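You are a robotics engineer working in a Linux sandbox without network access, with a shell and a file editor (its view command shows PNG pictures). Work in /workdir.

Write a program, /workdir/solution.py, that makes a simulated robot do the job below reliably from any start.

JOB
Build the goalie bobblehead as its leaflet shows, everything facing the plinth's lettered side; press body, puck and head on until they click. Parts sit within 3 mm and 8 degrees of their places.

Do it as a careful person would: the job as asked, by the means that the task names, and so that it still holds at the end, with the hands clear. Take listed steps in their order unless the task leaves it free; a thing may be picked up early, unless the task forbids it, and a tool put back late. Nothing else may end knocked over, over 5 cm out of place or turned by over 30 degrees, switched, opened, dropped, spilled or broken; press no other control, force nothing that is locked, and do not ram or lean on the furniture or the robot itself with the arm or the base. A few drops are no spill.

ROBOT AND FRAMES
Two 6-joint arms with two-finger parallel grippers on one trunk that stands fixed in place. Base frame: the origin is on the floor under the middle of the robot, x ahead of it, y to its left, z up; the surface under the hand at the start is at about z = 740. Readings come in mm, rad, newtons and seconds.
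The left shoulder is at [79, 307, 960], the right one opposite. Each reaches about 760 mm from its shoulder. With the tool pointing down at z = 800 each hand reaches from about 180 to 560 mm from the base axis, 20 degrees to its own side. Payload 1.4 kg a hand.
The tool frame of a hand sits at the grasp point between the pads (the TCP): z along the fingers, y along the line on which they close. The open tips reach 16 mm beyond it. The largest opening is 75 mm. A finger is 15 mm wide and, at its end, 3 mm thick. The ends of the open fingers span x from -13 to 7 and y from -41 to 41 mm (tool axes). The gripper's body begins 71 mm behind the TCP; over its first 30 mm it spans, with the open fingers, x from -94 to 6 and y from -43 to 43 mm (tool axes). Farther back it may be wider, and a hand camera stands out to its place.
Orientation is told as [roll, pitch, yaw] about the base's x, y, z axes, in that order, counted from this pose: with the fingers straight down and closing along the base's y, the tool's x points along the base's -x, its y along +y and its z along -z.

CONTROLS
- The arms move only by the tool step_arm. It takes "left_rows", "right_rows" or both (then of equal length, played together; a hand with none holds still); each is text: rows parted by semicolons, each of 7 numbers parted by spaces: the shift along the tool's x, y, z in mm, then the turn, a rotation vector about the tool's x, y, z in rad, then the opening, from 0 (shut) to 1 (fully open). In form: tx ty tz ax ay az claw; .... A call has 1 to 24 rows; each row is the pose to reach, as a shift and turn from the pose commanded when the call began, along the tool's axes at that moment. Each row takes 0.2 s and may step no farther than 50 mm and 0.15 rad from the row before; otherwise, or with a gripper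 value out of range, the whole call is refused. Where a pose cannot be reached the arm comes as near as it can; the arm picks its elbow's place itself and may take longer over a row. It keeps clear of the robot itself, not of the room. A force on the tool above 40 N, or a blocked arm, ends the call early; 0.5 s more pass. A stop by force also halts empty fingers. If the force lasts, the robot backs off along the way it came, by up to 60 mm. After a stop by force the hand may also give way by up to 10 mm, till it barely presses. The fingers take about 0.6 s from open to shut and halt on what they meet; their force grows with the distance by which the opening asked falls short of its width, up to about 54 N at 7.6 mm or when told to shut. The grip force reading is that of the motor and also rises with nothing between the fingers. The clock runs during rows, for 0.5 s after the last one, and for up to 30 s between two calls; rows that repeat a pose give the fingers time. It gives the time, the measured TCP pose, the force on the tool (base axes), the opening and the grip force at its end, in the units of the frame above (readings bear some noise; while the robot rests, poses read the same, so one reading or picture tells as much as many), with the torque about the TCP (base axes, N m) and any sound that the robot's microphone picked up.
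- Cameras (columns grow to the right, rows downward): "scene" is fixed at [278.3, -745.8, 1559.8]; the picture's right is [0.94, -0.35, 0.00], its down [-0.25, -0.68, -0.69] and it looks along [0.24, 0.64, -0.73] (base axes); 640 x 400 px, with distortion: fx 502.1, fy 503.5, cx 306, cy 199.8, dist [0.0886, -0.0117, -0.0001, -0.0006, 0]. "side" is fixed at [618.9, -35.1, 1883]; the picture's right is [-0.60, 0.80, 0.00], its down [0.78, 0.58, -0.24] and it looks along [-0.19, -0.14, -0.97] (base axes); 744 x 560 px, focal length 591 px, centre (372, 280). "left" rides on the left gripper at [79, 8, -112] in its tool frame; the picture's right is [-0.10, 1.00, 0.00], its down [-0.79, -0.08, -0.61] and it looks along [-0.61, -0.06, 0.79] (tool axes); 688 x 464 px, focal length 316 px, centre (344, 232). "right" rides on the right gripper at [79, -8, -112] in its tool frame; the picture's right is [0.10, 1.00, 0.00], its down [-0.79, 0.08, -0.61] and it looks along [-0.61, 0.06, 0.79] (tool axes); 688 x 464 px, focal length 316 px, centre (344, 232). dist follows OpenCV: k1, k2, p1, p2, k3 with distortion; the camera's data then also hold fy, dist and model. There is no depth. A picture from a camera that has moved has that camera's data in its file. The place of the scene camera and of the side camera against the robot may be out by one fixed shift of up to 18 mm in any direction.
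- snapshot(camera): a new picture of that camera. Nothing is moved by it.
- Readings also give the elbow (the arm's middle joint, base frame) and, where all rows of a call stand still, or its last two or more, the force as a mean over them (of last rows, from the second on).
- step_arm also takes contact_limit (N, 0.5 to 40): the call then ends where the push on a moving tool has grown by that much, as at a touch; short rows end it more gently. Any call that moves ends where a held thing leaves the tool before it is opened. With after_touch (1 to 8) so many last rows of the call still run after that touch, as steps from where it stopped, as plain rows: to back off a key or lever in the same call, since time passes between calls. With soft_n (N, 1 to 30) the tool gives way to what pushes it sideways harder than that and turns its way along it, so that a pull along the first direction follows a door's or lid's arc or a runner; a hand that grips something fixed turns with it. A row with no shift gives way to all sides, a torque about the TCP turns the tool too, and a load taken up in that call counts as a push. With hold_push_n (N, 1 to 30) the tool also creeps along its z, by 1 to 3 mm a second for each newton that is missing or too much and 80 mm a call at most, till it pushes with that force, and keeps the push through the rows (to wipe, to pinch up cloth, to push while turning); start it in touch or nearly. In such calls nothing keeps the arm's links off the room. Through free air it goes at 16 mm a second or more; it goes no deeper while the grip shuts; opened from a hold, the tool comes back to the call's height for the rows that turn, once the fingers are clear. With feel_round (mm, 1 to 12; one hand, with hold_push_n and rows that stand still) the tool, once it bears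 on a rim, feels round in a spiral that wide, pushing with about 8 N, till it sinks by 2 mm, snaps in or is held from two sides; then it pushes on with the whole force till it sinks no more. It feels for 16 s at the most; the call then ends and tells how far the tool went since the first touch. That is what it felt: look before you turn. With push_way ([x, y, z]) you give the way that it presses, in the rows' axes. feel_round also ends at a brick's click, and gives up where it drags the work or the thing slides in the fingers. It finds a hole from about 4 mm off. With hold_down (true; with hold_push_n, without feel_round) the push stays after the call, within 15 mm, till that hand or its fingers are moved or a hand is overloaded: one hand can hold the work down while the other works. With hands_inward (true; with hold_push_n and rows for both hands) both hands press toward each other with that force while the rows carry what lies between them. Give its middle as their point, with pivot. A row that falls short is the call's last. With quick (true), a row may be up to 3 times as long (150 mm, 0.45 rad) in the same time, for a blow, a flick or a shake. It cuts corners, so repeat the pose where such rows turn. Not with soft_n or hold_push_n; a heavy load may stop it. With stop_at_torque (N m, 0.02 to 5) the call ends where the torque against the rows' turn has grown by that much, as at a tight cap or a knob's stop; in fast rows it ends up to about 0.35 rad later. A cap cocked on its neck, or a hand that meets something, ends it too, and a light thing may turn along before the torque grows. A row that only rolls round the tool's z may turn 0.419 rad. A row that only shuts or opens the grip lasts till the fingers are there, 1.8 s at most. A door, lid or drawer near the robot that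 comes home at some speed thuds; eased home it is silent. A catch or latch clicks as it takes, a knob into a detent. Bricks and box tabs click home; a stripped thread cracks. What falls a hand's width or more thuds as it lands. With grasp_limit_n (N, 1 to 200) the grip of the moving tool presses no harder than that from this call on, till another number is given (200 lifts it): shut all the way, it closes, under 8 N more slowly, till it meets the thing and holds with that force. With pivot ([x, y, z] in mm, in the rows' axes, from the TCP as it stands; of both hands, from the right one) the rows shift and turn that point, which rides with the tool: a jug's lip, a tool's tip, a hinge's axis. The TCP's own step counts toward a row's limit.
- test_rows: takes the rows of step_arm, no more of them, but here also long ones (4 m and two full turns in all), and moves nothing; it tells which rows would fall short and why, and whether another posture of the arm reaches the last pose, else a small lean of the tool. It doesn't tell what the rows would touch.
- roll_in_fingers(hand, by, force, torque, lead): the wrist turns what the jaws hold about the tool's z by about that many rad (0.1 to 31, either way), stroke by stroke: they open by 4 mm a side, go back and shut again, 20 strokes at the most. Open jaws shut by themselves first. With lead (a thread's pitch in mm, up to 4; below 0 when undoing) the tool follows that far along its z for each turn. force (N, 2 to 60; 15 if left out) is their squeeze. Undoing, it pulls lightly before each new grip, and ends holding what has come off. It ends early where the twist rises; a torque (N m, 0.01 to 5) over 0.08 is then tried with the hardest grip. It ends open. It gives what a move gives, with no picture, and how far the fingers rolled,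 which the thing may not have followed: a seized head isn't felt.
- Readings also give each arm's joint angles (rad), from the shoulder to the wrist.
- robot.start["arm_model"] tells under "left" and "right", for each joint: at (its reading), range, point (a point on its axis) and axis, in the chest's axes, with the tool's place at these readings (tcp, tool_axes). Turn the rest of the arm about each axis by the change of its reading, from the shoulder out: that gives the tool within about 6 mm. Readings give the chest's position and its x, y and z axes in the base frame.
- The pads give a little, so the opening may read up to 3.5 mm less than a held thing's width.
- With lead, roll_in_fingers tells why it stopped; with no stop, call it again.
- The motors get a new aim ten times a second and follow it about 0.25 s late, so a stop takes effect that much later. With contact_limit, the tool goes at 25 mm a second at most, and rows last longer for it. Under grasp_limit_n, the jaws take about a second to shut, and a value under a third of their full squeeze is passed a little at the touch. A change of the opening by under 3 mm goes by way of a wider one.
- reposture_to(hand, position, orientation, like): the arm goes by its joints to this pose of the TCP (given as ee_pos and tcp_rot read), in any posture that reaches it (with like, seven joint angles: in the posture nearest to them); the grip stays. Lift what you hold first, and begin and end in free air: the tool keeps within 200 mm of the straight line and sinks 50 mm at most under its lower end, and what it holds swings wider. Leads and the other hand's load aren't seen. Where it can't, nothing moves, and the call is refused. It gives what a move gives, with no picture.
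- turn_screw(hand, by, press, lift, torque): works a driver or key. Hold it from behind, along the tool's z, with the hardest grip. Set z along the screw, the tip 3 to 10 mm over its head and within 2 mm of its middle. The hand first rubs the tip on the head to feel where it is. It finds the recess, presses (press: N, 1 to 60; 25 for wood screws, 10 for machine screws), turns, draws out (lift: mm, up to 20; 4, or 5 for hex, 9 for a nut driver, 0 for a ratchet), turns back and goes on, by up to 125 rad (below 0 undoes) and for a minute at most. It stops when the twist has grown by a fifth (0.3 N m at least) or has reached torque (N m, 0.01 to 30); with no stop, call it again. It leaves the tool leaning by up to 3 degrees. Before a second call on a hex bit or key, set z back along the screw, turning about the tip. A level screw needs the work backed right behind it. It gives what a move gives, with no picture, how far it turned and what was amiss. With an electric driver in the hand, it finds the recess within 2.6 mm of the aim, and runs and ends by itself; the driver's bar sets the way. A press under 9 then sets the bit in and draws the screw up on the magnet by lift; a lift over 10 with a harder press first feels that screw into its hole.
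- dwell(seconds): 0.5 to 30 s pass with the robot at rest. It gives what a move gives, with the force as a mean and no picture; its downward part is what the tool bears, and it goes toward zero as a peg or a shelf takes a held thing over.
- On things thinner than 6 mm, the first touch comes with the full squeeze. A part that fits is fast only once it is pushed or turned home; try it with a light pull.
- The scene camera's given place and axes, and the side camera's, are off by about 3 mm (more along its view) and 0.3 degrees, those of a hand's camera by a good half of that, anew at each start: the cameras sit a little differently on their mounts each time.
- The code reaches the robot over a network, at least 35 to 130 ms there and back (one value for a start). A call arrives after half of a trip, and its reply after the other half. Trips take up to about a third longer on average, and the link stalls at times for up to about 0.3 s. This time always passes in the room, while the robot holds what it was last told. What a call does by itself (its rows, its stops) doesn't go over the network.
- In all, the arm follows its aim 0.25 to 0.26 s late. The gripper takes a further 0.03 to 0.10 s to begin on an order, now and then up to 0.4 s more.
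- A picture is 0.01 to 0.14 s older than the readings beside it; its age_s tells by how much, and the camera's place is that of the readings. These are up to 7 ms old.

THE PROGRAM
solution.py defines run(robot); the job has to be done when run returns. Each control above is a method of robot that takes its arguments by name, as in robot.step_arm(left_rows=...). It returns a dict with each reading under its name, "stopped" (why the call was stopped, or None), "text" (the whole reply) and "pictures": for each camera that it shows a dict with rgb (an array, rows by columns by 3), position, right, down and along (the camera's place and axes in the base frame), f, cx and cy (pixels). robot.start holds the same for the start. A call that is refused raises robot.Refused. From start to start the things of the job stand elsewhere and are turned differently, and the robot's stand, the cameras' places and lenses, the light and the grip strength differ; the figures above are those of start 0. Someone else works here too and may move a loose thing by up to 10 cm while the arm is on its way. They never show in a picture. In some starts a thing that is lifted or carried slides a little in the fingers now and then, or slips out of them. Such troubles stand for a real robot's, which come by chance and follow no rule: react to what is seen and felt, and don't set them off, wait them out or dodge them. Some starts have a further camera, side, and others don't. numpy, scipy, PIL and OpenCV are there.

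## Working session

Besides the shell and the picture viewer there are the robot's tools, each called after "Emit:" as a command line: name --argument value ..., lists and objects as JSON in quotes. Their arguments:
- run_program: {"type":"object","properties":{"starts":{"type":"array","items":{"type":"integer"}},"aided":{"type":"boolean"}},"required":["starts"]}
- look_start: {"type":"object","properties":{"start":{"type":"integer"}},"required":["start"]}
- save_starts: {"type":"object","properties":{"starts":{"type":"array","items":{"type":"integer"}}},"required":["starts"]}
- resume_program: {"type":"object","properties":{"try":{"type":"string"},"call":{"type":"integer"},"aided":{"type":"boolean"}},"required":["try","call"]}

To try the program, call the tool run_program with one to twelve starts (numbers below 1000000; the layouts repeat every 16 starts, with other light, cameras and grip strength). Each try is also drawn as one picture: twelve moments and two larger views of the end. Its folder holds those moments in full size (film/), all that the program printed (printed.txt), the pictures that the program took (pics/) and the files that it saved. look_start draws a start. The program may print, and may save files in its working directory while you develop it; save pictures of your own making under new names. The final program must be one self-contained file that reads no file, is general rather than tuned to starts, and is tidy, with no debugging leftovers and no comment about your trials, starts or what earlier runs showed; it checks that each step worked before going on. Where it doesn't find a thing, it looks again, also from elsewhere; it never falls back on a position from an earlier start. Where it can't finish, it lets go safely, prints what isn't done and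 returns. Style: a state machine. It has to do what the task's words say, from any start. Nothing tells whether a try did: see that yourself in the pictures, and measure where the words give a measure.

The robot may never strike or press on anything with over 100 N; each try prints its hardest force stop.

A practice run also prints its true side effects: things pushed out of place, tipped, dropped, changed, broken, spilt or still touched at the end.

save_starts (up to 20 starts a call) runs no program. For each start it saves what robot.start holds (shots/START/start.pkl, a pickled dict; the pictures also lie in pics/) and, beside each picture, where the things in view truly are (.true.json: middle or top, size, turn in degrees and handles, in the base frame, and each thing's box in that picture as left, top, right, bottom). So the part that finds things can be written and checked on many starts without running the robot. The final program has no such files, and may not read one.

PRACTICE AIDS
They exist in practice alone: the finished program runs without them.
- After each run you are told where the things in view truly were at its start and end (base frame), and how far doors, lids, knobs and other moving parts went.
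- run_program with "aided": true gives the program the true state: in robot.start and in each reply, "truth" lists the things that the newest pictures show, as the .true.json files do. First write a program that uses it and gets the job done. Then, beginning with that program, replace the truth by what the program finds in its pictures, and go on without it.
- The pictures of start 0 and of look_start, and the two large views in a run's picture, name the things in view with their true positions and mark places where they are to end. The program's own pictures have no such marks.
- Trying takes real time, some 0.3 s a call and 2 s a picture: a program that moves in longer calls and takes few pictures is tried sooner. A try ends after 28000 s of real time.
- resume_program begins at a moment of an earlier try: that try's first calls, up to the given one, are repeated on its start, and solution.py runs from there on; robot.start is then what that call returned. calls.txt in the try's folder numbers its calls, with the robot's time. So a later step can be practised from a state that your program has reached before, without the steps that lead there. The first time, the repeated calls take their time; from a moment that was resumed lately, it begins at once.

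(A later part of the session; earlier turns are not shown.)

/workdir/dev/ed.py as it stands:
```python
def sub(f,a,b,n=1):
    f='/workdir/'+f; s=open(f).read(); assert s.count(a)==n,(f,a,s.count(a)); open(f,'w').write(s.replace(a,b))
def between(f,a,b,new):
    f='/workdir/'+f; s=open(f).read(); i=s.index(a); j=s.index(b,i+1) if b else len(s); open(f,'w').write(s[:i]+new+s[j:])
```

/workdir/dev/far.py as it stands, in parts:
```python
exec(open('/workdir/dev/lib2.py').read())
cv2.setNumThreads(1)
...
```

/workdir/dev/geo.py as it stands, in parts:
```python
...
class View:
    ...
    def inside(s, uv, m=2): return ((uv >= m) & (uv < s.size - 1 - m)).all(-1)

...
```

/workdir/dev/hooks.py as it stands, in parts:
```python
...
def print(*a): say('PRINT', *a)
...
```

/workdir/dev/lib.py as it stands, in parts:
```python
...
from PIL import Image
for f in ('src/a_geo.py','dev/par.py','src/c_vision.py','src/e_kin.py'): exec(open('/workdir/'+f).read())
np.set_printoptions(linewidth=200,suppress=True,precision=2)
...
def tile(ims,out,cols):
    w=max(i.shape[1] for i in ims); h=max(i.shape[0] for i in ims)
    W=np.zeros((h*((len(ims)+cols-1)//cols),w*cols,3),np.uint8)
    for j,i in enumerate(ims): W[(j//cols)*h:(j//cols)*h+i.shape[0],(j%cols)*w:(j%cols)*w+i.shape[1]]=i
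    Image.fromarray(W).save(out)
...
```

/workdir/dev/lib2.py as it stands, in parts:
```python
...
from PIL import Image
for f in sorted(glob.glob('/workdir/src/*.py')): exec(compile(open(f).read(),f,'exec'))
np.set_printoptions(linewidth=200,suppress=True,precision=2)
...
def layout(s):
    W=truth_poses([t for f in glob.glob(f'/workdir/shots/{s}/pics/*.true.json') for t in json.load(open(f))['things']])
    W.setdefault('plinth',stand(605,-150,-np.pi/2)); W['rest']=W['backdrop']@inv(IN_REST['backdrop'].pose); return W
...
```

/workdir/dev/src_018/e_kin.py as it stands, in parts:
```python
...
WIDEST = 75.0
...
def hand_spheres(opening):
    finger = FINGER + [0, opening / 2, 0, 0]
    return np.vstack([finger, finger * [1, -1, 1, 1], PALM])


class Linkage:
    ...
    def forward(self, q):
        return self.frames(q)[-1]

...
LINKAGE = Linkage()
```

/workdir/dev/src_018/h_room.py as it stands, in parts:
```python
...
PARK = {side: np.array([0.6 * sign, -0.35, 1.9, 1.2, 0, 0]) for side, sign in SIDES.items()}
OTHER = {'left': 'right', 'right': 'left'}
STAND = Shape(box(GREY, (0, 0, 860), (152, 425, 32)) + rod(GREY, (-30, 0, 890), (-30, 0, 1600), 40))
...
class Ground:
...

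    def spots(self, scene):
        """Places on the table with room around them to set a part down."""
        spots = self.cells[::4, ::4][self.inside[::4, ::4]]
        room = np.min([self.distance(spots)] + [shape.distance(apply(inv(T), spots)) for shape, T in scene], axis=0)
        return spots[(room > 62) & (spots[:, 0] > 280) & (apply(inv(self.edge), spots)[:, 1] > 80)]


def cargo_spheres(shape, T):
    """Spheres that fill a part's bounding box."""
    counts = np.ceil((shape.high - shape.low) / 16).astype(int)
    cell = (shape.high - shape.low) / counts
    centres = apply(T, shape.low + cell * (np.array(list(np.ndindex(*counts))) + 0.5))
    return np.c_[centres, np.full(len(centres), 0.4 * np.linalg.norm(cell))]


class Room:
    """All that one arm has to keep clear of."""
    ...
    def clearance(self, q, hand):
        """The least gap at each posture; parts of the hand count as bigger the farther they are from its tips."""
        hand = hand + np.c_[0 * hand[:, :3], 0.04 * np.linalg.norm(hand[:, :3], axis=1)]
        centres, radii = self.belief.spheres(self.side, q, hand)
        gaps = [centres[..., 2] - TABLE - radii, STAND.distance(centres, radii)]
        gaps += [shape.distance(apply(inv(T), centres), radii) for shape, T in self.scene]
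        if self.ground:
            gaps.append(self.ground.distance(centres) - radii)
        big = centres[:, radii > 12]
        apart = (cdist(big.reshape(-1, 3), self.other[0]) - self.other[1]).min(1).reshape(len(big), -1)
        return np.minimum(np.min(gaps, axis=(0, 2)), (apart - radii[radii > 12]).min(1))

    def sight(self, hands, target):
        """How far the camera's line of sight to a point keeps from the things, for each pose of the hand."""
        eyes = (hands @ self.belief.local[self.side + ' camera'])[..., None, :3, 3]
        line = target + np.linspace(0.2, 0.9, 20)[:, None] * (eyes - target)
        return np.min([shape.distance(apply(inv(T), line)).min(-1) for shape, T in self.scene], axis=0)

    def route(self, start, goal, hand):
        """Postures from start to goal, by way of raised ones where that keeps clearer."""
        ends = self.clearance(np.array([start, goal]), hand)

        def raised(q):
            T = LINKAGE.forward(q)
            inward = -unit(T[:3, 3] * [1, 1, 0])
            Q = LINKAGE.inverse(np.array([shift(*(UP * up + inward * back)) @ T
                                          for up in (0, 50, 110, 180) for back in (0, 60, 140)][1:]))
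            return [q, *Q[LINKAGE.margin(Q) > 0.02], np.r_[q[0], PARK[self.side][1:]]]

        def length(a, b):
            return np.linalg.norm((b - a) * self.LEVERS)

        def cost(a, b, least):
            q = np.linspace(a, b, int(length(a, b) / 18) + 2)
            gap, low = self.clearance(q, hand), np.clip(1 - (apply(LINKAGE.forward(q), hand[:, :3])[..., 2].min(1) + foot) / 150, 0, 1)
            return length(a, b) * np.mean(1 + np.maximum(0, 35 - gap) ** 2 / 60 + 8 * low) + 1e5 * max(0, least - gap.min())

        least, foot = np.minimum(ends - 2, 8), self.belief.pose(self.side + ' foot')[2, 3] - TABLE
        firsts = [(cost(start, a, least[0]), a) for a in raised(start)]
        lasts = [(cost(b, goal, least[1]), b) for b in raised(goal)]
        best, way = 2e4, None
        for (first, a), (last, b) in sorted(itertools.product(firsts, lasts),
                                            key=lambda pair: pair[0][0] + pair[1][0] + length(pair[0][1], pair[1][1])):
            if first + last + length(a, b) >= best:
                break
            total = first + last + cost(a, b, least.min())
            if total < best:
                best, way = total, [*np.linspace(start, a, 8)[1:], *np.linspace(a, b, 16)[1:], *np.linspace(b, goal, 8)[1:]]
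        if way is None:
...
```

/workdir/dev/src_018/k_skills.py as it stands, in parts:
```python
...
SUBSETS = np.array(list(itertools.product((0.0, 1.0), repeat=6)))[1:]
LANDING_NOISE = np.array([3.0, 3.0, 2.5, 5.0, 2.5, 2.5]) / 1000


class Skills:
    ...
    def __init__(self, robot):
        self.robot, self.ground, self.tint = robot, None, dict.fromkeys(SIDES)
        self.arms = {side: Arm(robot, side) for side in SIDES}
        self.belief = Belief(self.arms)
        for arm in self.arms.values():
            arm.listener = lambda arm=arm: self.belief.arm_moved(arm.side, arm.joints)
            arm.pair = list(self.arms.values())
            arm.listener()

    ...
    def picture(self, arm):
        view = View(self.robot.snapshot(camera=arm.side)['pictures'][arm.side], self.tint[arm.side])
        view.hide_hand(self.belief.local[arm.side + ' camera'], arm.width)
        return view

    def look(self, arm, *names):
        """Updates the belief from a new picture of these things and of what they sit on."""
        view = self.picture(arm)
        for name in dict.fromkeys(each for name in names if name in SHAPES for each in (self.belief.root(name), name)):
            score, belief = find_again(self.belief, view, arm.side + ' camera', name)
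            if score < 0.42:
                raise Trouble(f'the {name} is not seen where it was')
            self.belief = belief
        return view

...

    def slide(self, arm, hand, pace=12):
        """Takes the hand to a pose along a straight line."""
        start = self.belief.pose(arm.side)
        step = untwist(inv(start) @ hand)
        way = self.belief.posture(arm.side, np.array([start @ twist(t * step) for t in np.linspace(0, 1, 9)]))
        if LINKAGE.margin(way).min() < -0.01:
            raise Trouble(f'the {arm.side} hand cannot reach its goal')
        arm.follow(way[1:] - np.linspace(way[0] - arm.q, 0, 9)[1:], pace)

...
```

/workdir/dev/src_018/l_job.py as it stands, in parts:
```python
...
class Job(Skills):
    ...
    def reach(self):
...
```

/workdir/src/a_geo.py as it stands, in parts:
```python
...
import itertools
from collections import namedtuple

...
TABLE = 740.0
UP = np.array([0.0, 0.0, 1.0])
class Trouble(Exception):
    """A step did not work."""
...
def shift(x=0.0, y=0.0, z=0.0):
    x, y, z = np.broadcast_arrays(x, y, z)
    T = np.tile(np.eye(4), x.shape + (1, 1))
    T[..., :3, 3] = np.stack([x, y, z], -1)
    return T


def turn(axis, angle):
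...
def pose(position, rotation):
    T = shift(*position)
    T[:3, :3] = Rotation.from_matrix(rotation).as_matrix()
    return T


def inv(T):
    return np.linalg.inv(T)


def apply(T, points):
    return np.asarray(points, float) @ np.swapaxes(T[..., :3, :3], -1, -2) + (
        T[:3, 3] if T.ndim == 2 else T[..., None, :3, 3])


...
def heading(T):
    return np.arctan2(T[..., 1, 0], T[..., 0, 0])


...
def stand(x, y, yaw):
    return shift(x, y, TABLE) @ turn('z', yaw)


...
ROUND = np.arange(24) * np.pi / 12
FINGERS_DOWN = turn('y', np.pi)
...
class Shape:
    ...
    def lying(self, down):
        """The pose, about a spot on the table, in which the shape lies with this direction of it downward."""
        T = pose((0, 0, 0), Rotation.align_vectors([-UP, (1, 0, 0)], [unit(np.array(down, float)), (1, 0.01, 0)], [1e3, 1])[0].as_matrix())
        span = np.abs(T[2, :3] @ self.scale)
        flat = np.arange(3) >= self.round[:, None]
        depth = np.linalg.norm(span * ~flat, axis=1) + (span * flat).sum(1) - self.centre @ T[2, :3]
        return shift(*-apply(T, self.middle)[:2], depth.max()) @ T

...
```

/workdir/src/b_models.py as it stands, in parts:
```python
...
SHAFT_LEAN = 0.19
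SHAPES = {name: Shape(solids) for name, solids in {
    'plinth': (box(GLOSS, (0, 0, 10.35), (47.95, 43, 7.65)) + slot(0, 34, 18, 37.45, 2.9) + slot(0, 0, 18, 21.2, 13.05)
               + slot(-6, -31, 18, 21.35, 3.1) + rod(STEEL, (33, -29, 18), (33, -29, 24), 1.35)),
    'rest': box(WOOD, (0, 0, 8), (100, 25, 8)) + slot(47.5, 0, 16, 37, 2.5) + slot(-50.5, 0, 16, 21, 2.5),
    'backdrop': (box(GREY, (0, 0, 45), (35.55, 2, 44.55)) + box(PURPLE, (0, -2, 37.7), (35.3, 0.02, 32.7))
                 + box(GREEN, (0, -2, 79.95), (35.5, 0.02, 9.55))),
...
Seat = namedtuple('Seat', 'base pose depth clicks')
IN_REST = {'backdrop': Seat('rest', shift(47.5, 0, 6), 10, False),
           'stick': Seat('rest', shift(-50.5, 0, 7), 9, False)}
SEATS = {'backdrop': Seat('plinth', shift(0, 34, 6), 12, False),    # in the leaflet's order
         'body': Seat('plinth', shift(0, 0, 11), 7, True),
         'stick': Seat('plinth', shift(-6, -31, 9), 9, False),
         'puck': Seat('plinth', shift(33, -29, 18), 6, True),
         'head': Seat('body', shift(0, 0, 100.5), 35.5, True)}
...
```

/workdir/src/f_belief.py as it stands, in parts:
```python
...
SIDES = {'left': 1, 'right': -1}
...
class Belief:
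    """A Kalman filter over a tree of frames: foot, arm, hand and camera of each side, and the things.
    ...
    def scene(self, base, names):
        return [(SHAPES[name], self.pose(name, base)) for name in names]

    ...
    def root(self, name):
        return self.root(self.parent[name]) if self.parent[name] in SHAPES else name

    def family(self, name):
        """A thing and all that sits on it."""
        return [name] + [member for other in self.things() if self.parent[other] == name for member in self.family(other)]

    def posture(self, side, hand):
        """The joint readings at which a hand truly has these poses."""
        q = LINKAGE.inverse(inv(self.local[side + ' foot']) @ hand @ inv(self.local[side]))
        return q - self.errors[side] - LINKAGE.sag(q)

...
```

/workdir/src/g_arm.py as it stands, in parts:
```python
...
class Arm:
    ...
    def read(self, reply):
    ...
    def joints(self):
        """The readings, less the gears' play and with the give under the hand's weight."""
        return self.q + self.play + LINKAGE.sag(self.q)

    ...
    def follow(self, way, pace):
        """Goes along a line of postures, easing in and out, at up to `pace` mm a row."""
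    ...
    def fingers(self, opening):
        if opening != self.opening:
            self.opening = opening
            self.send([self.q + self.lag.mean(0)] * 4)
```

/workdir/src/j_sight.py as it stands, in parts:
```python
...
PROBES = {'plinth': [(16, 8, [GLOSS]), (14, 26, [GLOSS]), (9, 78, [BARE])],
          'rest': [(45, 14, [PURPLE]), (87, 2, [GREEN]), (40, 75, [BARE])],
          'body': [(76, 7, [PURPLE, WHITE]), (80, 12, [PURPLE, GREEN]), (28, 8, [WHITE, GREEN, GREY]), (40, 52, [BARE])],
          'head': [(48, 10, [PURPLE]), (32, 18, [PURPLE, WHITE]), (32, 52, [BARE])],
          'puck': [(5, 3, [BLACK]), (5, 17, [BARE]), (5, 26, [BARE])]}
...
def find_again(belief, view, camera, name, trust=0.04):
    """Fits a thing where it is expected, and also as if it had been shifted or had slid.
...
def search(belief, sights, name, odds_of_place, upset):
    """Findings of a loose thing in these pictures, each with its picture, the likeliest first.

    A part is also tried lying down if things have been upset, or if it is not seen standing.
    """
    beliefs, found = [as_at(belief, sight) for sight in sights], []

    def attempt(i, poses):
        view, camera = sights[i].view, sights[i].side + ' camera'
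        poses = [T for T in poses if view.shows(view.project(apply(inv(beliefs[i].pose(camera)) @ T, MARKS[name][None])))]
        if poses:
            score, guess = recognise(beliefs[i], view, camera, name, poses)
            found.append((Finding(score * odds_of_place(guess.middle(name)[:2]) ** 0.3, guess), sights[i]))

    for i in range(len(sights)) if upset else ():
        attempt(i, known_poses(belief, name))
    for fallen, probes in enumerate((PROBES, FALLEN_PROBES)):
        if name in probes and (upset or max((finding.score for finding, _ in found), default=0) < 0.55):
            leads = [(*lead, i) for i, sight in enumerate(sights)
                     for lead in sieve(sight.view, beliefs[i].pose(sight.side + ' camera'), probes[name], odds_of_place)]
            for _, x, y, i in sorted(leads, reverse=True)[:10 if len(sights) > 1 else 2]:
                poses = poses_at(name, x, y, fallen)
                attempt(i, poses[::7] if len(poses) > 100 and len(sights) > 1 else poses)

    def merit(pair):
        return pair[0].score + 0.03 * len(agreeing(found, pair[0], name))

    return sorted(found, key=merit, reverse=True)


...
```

```bash
cd /workdir && cat > src/i_plan.py <<'EOF'


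# ---------------------------------------------------------------- choosing grips

# A hold: the point between the pads, the lean of the closing line, the sides to come from, the spot of
# the pads that meets the point, the width there, the opening before and after, and its drawback.
Hold = namedtuple('Hold', 'centre lean spins pad width opening cost')
Grip = namedtuple('Grip', 'hand width opening way gate cost')
Leg = namedtuple('Leg', 'part side grip start seat cost swept')
PITCHES = (0.1, 0.25, 0.4, 0.55, 0.7, 0.85, 1.0, 1.1, 1.2, 1.28, 1.35, 1.42)
ODD_PITCHES = (*np.arange(-3.05, 0, 0.15), *np.arange(1.55, 3.15, 0.15))
HOLDS = {
    'backdrop': [Hold((0, 0, z), 0, (0, np.pi), (-2, 0, 3), 72, WIDEST, cost) for z, cost in ((50, 0), (65, 0.5), (80, 1.5))]
    + [Hold((0, 0, 84), 0, (0,), (2, 0, 11), 72, WIDEST, 4)],
    'body': [Hold((0, -2, 66), 0, (0, np.pi), (-2, 0, 6), 58.6, WIDEST, 0),
             Hold((0, 0, 81), 0, (0, np.pi), (-2, 0, 6), 52, WIDEST, 3),
             Hold((0, 0, 72), 0, (np.pi / 2, -np.pi / 2), (0, 0, 10), 27, 60, 3)],
    'stick': [Hold((-15 - (z - 12) * np.tan(SHAFT_LEAN), 0, z), -SHAFT_LEAN, (0, np.pi), (0, 0, 10), width, 26, cost)
              for z, width, cost in ((34, 9.8, 0), (54, 6, 0.5), (72, 6, 1.5))],
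    'puck': [Hold((0, 0, 7), 0, (0,), (3.5, 0, 13.5), 18, 32, 0)],
    'head': [Hold((0, 1, 43), 0, [spin], (-2, 0, 4), 47 + 6 * np.sin(spin) ** 2, WIDEST, 0) for spin in ROUND]}
TIP_PADS = {'backdrop': (-0.5, 0, 15), 'stick': (-0.5, 0, 15), 'body': (0, 0, 11)}    # for a part that lies


@functools.lru_cache(None)
def grips(name, fallen):
    """The grips on a part. Each comes in along `way`; its fingers are clear of the part `gate` mm before."""
    shape, holds, found = SHAPES[name], HOLDS[name], []
    if fallen and name in TIP_PADS:
        holds = holds + [hold._replace(pad=TIP_PADS[name], cost=hold.cost + 2) for hold in holds]
    for hold in holds:
        for spin, pitch in itertools.product(hold.spins, PITCHES + ODD_PITCHES * fallen):
            facing = shift(*hold.centre) @ turn('y', hold.lean) @ turn('z', np.pi / 2 + spin)
            hand = facing @ turn('y', -pitch) @ FINGERS_DOWN @ shift(*-np.array(hold.pad))
            way = facing[:3, 0] if name == 'backdrop' else hand[:3, 2]
            spheres, shut, room = hand_spheres(hold.opening), hand_spheres(hold.width), (hold.opening - hold.width) / 2
            passing = apply(hand, spheres[:, :3]) - np.arange(0, 90, 4.0)[:, None, None] * way
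            gap = shape.distance(passing, spheres[:, 3]).min(1)
            if gap.min() > min(4, room - 0.6) and shape.distance(apply(hand, shut[:, :3]), shut[:, 3]).min() > -3.5:
                gate = 4.0 * np.flatnonzero(gap < room + 3).max(initial=3) + 6
                found.append(Grip(hand, hold.width, hold.opening, way, gate, hold.cost))
    return found


def backed(grip, distance):
    return shift(*(-distance * grip.way)) @ grip.hand


def lift(name):
    return 20 + max(15, SEATS[name].depth)


def pitch_of(hand):
    return np.arctan2(-hand[..., 2, 0], -hand[..., 2, 2])


def strain(q):
    """How much worse than an easy one each posture is; infinite where it is out of reach."""
    margin = LINKAGE.margin(q)
    return np.where(margin > 0.07, 30 * np.maximum(0, 0.35 - margin) ** 2 + 0.5 * q[..., 4] ** 2
                    + 2 * np.maximum(0, 1.2 - q[..., 2]) ** 2, np.inf)


def lays(name, T):
    """The ways to put a part on the table between legs: upright, as it lies now, or half turned over."""
    down, upright = -T[2, :3], [] if name in IN_REST else [np.eye(4)]
    downs = [down] * int(down[2] > -0.95) + [down * [1, 1, 0] + [0, 0.01, 0]] * int(down[2] > 0.3)
    return upright + [SHAPES[name].lying(each) for each in downs]


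class Planner:
    """Finds the cheapest way of a part to its seat, in legs between which it is put on the table."""

    def __init__(self, belief, ground, failures):
        self.belief, self.ground, self.failures = belief, ground, failures

    def stops(self, name, scene, vacate):
        spots, seat = self.ground.spots(scene), self.belief.pose('plinth')
        if vacate is not None:
            low = vacate[vacate[:, 2] - vacate[:, 3] < TABLE + SHAPES[name].high[2] + 25]
            spots = spots[(cdist(spots[:, :2], low[:, :2]) - low[:, 3]).min(1, initial=99) > 55]
        places = stand(spots[:, :1], spots[:, 1:2], heading(seat) + ROUND[::2]).reshape(-1, 4, 4)
        return np.reshape([places @ lay for lay in lays(name, self.belief.pose(name))], (-1, 4, 4))

    def effort(self, name, side, grip, poses):
        """The cost of one grip on a part at each of these poses, whatever else stands there."""
        hands, cost, spheres = poses @ grip.hand, np.full(len(poses), np.inf), hand_spheres(grip.opening)
        k = (hands[:, 2, :3] @ spheres[:, :3].T - spheres[:, 3]).min(1) + hands[:, 2, 3] > TABLE - 1
        k &= (poses[:, 2, :3] @ grip.way < 0.1) & (hands[:, 2, 2] < 0)
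        k &= (poses[:, 2, 2] < 0.95) | (pitch_of(hands) > -0.8)
        cost[k] = strain(self.belief.posture(side, hands[k])) + 3 * (pitch_of(hands[k]) - 0.45) ** 2
        return cost + grip.cost / 2 + 4 * self.failures.count((name, side, grip.hand.tolist()))

    def leg(self, name, ignored=(), vacate=None, held=None):
        """The first leg of the way. With `held`, a side and a grip, the part is in that grip already.

        With `vacate`, spheres that another way sweeps, the leg ends on the table and clear of them.
        """
        belief, seat, spins = self.belief, SEATS[name], turn('z', ROUND if name == 'puck' else ROUND[:1])
        starts, goals = belief.pose(name) @ spins, belief.pose('plinth') @ seat.pose @ spins
        if seat.base != 'plinth':
            goals = goals @ SEATS[seat.base].pose
        rooms = {side: Room(belief, self.ground, side, [name, *ignored], parked=True) for side in SIDES}
        poses = np.concatenate([starts, goals, self.stops(name, rooms['left'].scene, vacate)])
        ends = np.arange(len(starts), len(starts) + len(goals))
        options = [held] * bool(held) + list(itertools.product(SIDES, grips(name, bool(starts[0, 2, 2] < 0.95))))
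        cost, postures = np.transpose([self.effort(name, *option, poses) for option in options]), {}
        cost[ends] = 2 * cost[ends] + [0 if pitch_of(grip.hand) > 0 else np.inf for _, grip in options]
        if held:
            cost[:len(starts)], cost[0, 0], postures[0, 0] = np.inf, 0, belief.joints[held[0]][None]
        useful = np.isfinite(cost).any(0)
        cost, options = cost[:, useful], list(itertools.compress(options, useful))
        for _ in range(2000 if options else 0):
            total, path = cheapest(cost, len(starts), ends, vacate is None)
            if total == np.inf:
                break
            if all(pair in postures for pair in path):
                (start, k), (end, _) = path[:2]
                swept = [belief.spheres(options[k][0], postures[i, k], hand_spheres(options[k][1].opening)) for i, k in path]
                swept = np.vstack([np.c_[centres.reshape(-1, 3), np.tile(radii, len(centres))] for centres, radii in swept])
                goal = seat._replace(pose=seat.pose @ spins[end - ends[0]]) if end in ends else Seat('world', poses[end], 0, False)
                return Leg(name, *options[k], poses[start], goal, total, swept)
            for i, k in set(path) - set(postures):
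                side, grip = options[k]
                hands = [poses[i] @ backed(grip, d) for d in np.linspace(0, grip.gate + 25, 4)]
                q = postures[i, k] = belief.posture(side, np.array(hands + [shift(z=z) @ hands[0] for z in (15, lift(name))]))
                gap = rooms[side].clearance(q, hand_spheres(grip.opening)).min()
                sight = rooms[side].sight(hands[0], poses[i][:3, 3] + 12 * UP)
                cost[i, k] += max(0, 14 - gap) ** 2 / 25 + max(0, 4 - gap) ** 2 + 5 * np.clip(8 - sight, 0, 8)
                if gap < 0 or LINKAGE.margin(q).min() < 0.04:
                    cost[i, k] = np.inf
        return None

    def in_the_way(self, leg, name, movable):
        """The movable part that spoils the way of another, if any, and the room that this way needs."""
        ideal = self.leg(name, movable) if movable else None
        if not ideal or (leg and leg.cost < ideal.cost + 4):
            return None, None
        gaps = [shape.distance(apply(inv(T), ideal.swept[:, :3]), ideal.swept[:, 3]).min()
                for shape, T in self.belief.scene('world', movable)]
        return movable[np.argmin(gaps)], ideal.swept


def cheapest(cost, starts, ends, direct):
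    """The best chain of up to five legs in a table of costs (poses by grips), as pairs of pose and grip."""
    poses, options = (np.arange(n) for n in cost.shape)
    reached, trail, best = np.where(poses < starts, 0, np.inf), [], (np.inf, [])
    for legs in range(5):
        origin = (reached[:, None] + cost).argmin(0)
        held = reached[origin] + cost[origin, options] + 12
        if held.min() >= best[0]:
            break
        choice = (held + cost).argmin(1)
        reached = held[choice] + cost[poses, choice]
        trail.append((origin, choice))
        end, path = ends[reached[ends].argmin()], []
        total = reached[end] if legs or direct else np.inf
        for origin, choice in trail[::-1]:
            path = [(origin[choice[end]], choice[end]), (end, choice[end])] + path
            end = path[0][0]
        best = min(best, (total, path))
        reached[:ends[-1] + 1] = np.inf
    return best
EOF
cat > /tmp/e.py <<'EOF'
exec(open('/workdir/dev/ed.py').read())
sub('src/h_room.py', """        hand = hand + np.c_[0 * hand[:, :3], 0.04 * np.linalg.norm(hand[:, :3], axis=1)]
        centres, radii = self.belief.spheres(self.side, q, hand)
        gaps = [centres[..., 2] - TABLE - radii, STAND.distance(centres, radii)]
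""", """        hand = hand + np.c_[0 * hand[:, :3], 0.04 * np.linalg.norm(hand[:, :3], axis=1)]
        centres, radii = self.belief.spheres(self.side, q, hand)
        gaps = [centres[..., 2] - TABLE - radii + 3 * (radii < 4), STAND.distance(centres, radii)]
""")
sub('src/h_room.py', '''        """The least gap at each posture; parts of the hand count as bigger the farther they are from its tips."""
''', '''        """The least gap at each posture.

        The fingertips may come down to the table; the rest of the hand counts as bigger the farther it is from them.
        """
''')
between('src/h_room.py', "    def route(self, start, goal, hand):", "        ends = ", '''    def route(self, start, goal, hand, laden):
        """Postures from start to goal, by way of raised ones where that keeps clearer.

        A load goes low and over the bare table, where a fall would do least harm.
        """
''')
sub('src/h_room.py', """            gap, low = self.clearance(q, hand), np.clip(1 - (apply(LINKAGE.forward(q), hand[:, :3])[..., 2].min(1) + foot) / 150, 0, 1)
            return length(a, b) * np.mean(1 + np.maximum(0, 35 - gap) ** 2 / 60 + 8 * low) + 1e5 * max(0, least - gap.min())

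        least, foot = np.minimum(ends - 2, 8), self.belief.pose(self.side + ' foot')[2, 3] - TABLE
""", """            gap, hands = self.clearance(q, hand), self.belief.pose(self.side + ' foot') @ LINKAGE.forward(q)
            height = apply(hands, hand[:, :3])[..., 2].min(1) - TABLE
            risk = 8 * np.clip(1 - height / (55 if laden else 150), 0, 1)
            if laden:
                below = hands[:, :3, 3] * [1, 1, 0] + TABLE * UP
                risk += height / 40 + 4 * np.clip(1 - self.ground.room(below, self.scene) / 70, 0, 2)
            return length(a, b) * np.mean(1 + np.maximum(0, 35 - gap) ** 2 / 60 + risk) + 1e5 * max(0, least - gap.min())

        least = np.minimum(ends - 2, 8)
""")
sub('src/h_room.py', "        best, way = 2e4, None", "        best, way = 4e4, None")
between('src/h_room.py', "    def spots(self, scene):", "\n\ndef cargo_spheres", '''    def room(self, spots, scene):
        """How far places on the table are from obstacles, from these things and from the edge."""
        return np.min([self.distance(spots), apply(inv(self.edge), spots)[:, 1] - 20]
                      + [shape.distance(apply(inv(T), spots)) for shape, T in scene], axis=0)

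    def spots(self, scene):
        """Places on the table with room around them to set a part down."""
        spots = self.cells[::4, ::4][self.inside[::4, ::4]]
        return spots[(self.room(spots, scene) > 62) & (spots[:, 0] > 280)]
''')
sub('src/h_room.py', "for up in (0, 50, 110, 180) for back", "for up in (0, 25, 60, 110, 180) for back")

# skills
sub('src/k_skills.py', """        self.belief = Belief(self.arms)
""", """        self.belief, self.blind = Belief(self.arms), []
        self.doubts = Counter(dict.fromkeys(PROBES, LOST))
""")
sub('src/k_skills.py', """LANDING_NOISE = np.array([3.0, 3.0, 2.5, 5.0, 2.5, 2.5]) / 1000
""", """LANDING_NOISE = np.array([3.0, 3.0, 2.5, 5.0, 2.5, 2.5]) / 1000
GLIMPSED, MISSED, LOST = 1, 2, 4    # degrees of doubt about a thing's place; each look that fails adds one
""")
sub('src/a_geo.py', "from collections import namedtuple", "from collections import Counter, namedtuple")
between('src/k_skills.py', "    def look(self, arm, *names):", "    def slide(", '''    def look(self, arm, *names, trust=0.04):
        """Updates the belief from a new picture of these things and of what they sit on.

        The greater the trust, the less readily a held part is believed to have slid in the fingers.
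        """
        view = self.picture(arm)
        for name in dict.fromkeys(each for name in names if name in SHAPES for each in (self.belief.root(name), name)):
            score, belief = find_again(self.belief, view, arm.side + ' camera', name, trust if name in self.held(arm) else 0.04)
            if score < 0.42:
                raise self.not_seen(arm, name)
            self.belief, self.doubts[name] = belief, 0
        return view

    def not_seen(self, arm, name):
        self.doubts[name] = max(self.doubts[name] + 1, MISSED)
        self.blind.append(self.belief.pose(arm.side + ' camera')[:3, 3])
        return Trouble(f'the {name} is not seen where it should be')

    def bulk(self, arm):
        """Spheres that fill a hand and what it holds."""
        cargo = [cargo_spheres(*thing) for thing in self.belief.scene(arm.side, self.held(arm))]
        return np.vstack([hand_spheres(arm.width), *cargo])

    def travel(self, arm, goal):
        """Takes an arm to a posture by a way that is clear, with the other arm out of the way."""
        if goal is not PARK[arm.side]:
            self.park(self.arms[OTHER[arm.side]])
        if LINKAGE.margin(goal) < -0.01:
            raise Trouble(f'the {arm.side} hand cannot reach its goal')
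        held = self.held(arm)
        arm.follow(Room(self.belief, self.ground, arm.side, held).route(arm.q, goal, self.bulk(arm), bool(held)), 40)

    def park(self, arm):
        if np.abs(arm.q - PARK[arm.side]).max() > 0.1:
            self.travel(arm, PARK[arm.side])

    def approach(self, name):
        """Brings a camera near a thing, to a place from which no look has failed. Returns that arm.

        If a hand holds a part it is that hand's camera, and it sees the thing beside the part.
        """
        middle = apply(self.belief.pose(name), SHAPES[name].middle)
        holders = [arm for arm in self.arms.values() if self.held(arm)]
        azimuth, pitch, aside = (a.ravel() for a in np.meshgrid(ROUND, np.arange(0.2, 1.2, 0.15), (-90, 90) if holders else 0))
        distance = 175 if self.doubts[self.belief.root(name)] >= MISSED else 125
        hands = shift(*middle) @ turn('z', azimuth) @ turn('y', -pitch) @ FINGERS_DOWN @ shift(-10, aside, -distance)
        options = []
        for arm in holders or self.arms.values():
            side, q = arm.side, self.belief.posture(arm.side, hands)
            gap = Room(self.belief, self.ground, side, self.held(arm), parked=True).clearance(q, self.bulk(arm))
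            free = Room(self.belief, self.ground, side, [*self.belief.family(name), *self.held(arm)]).sight(hands, middle)
            eyes = (hands @ self.belief.local[side + ' camera'])[:, :3, 3]
            cost = (strain(q) + 4 * (pitch - 0.6) ** 2 + np.maximum(0, 45 - gap) ** 2 / 60 + np.maximum(0, 25 - free) / 5
                    + sum(5 * np.exp(-((eyes - eye) ** 2).sum(1) / 100 ** 2) for eye in self.blind[-2:])
                    + (np.abs(arm.q - PARK[side]).max() < 0.1))
            options.append((cost.min(), side, q[cost.argmin()]))
        cost, side, q = min(options)
        if cost > 45:
            self.doubts[self.belief.root(name)] += 1
            raise Trouble(f'no camera gets near the {name}')
        self.travel(self.arms[side], q)
        return self.arms[side]

''')
sub('src/h_room.py', "return np.min([shape.distance(apply(inv(T), line)).min(-1) for shape, T in self.scene], axis=0)", "return np.min([shape.distance(apply(inv(T), line)).min(-1) for shape, T in self.scene], axis=0, initial=99)")
sub('src/j_sight.py', "    for i in range(len(sights)) if upset else ():", "    for i in range(len(sights)) if upset or len(sights) == 1 else ():")
EOF
python3 /tmp/e.py; python3 - <<'EOF'
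exec(open('/workdir/dev/lib2.py').read().replace("for f in sorted(glob.glob('/workdir/src/*.py'))","for f in sorted(glob.glob('/workdir/src/*.py'))[:-1]"))
for s in range(16):
    W=layout(s); P=W['plinth'] if s else stand(605,-100,-np.pi/2)
    print(s, P[:2,3], round(np.degrees(heading(P))), {n:tuple(int(v) for v in (inv(P)@W[n])[:2,3]) for n in ('rest','body','head','puck') if n in W})
EOF
```

```text
0 [ 605. -100.] -90 {'rest': (293, -28), 'body': (-183, -127), 'head': (64, -142), 'puck': (-180, 64)}
1 [ 455. -150.] -90 {'rest': (196, 17), 'body': (166, -130), 'head': (368, -34), 'puck': (-101, 20)}
2 [428. 216.] -45 {'rest': (211, -25), 'body': (86, 92), 'head': (-27, -125), 'puck': (63, -87)}
3 [ 499. -286.] -135 {'rest': (322, 62), 'body': (-168, -20), 'head': (-95, -123), 'puck': (130, -16)}
4 [ 505. -200.] -90 {'rest': (284, -41), 'body': (131, -24), 'head': (-72, -178), 'puck': (-118, 24)}
5 [ 505. -150.] -90 {'rest': (264, -109), 'body': (-162, -2), 'head': (126, 33), 'puck': (122, -121)}
6 [ 555. -200.] -90 {'rest': (229, 4), 'body': (-21, -150), 'head': (125, -99), 'puck': (-247, -108)}
7 [ 405. -100.] -90 {'rest': (254, -72), 'body': (154, 49), 'head': (69, -167), 'puck': (-128, 9)}
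8 [ 605. -150.] -90 {'rest': (289, -107), 'body': (-86, -113), 'head': (-195, -95), 'puck': (3, -80)}
9 [ 555. -150.] -90 {'rest': (326, -1), 'body': (-9, -156), 'head': (176, -162), 'puck': (-120, -34)}
10 [ 455. -200.] -90 {'rest': (222, 18), 'body': (-169, 55), 'head': (57, -115), 'puck': (-47, -84)}
11 [ 455. -200.] -90 {'rest': (196, -60), 'body': (241, 54), 'head': (391, -28), 'puck': (-113, -35)}
12 [ 555. -150.] -90 {'rest': (265, -50), 'body': (98, -10), 'head': (336, 87), 'puck': (-213, -44)}
13 [ 505. -200.] -90 {'rest': (277, 17), 'body': (-40, -118), 'head': (156, -68), 'puck': (-201, 16)}
14 [ 505. -100.] -90 {'rest': (209, 43), 'body': (98, -161), 'head': (-213, -14), 'puck': (128, -85)}
15 [499. 216.] -45 {'rest': (299, 9), 'body': (-55, -140), 'head': (143, -115), 'puck': (22, -103)}
```

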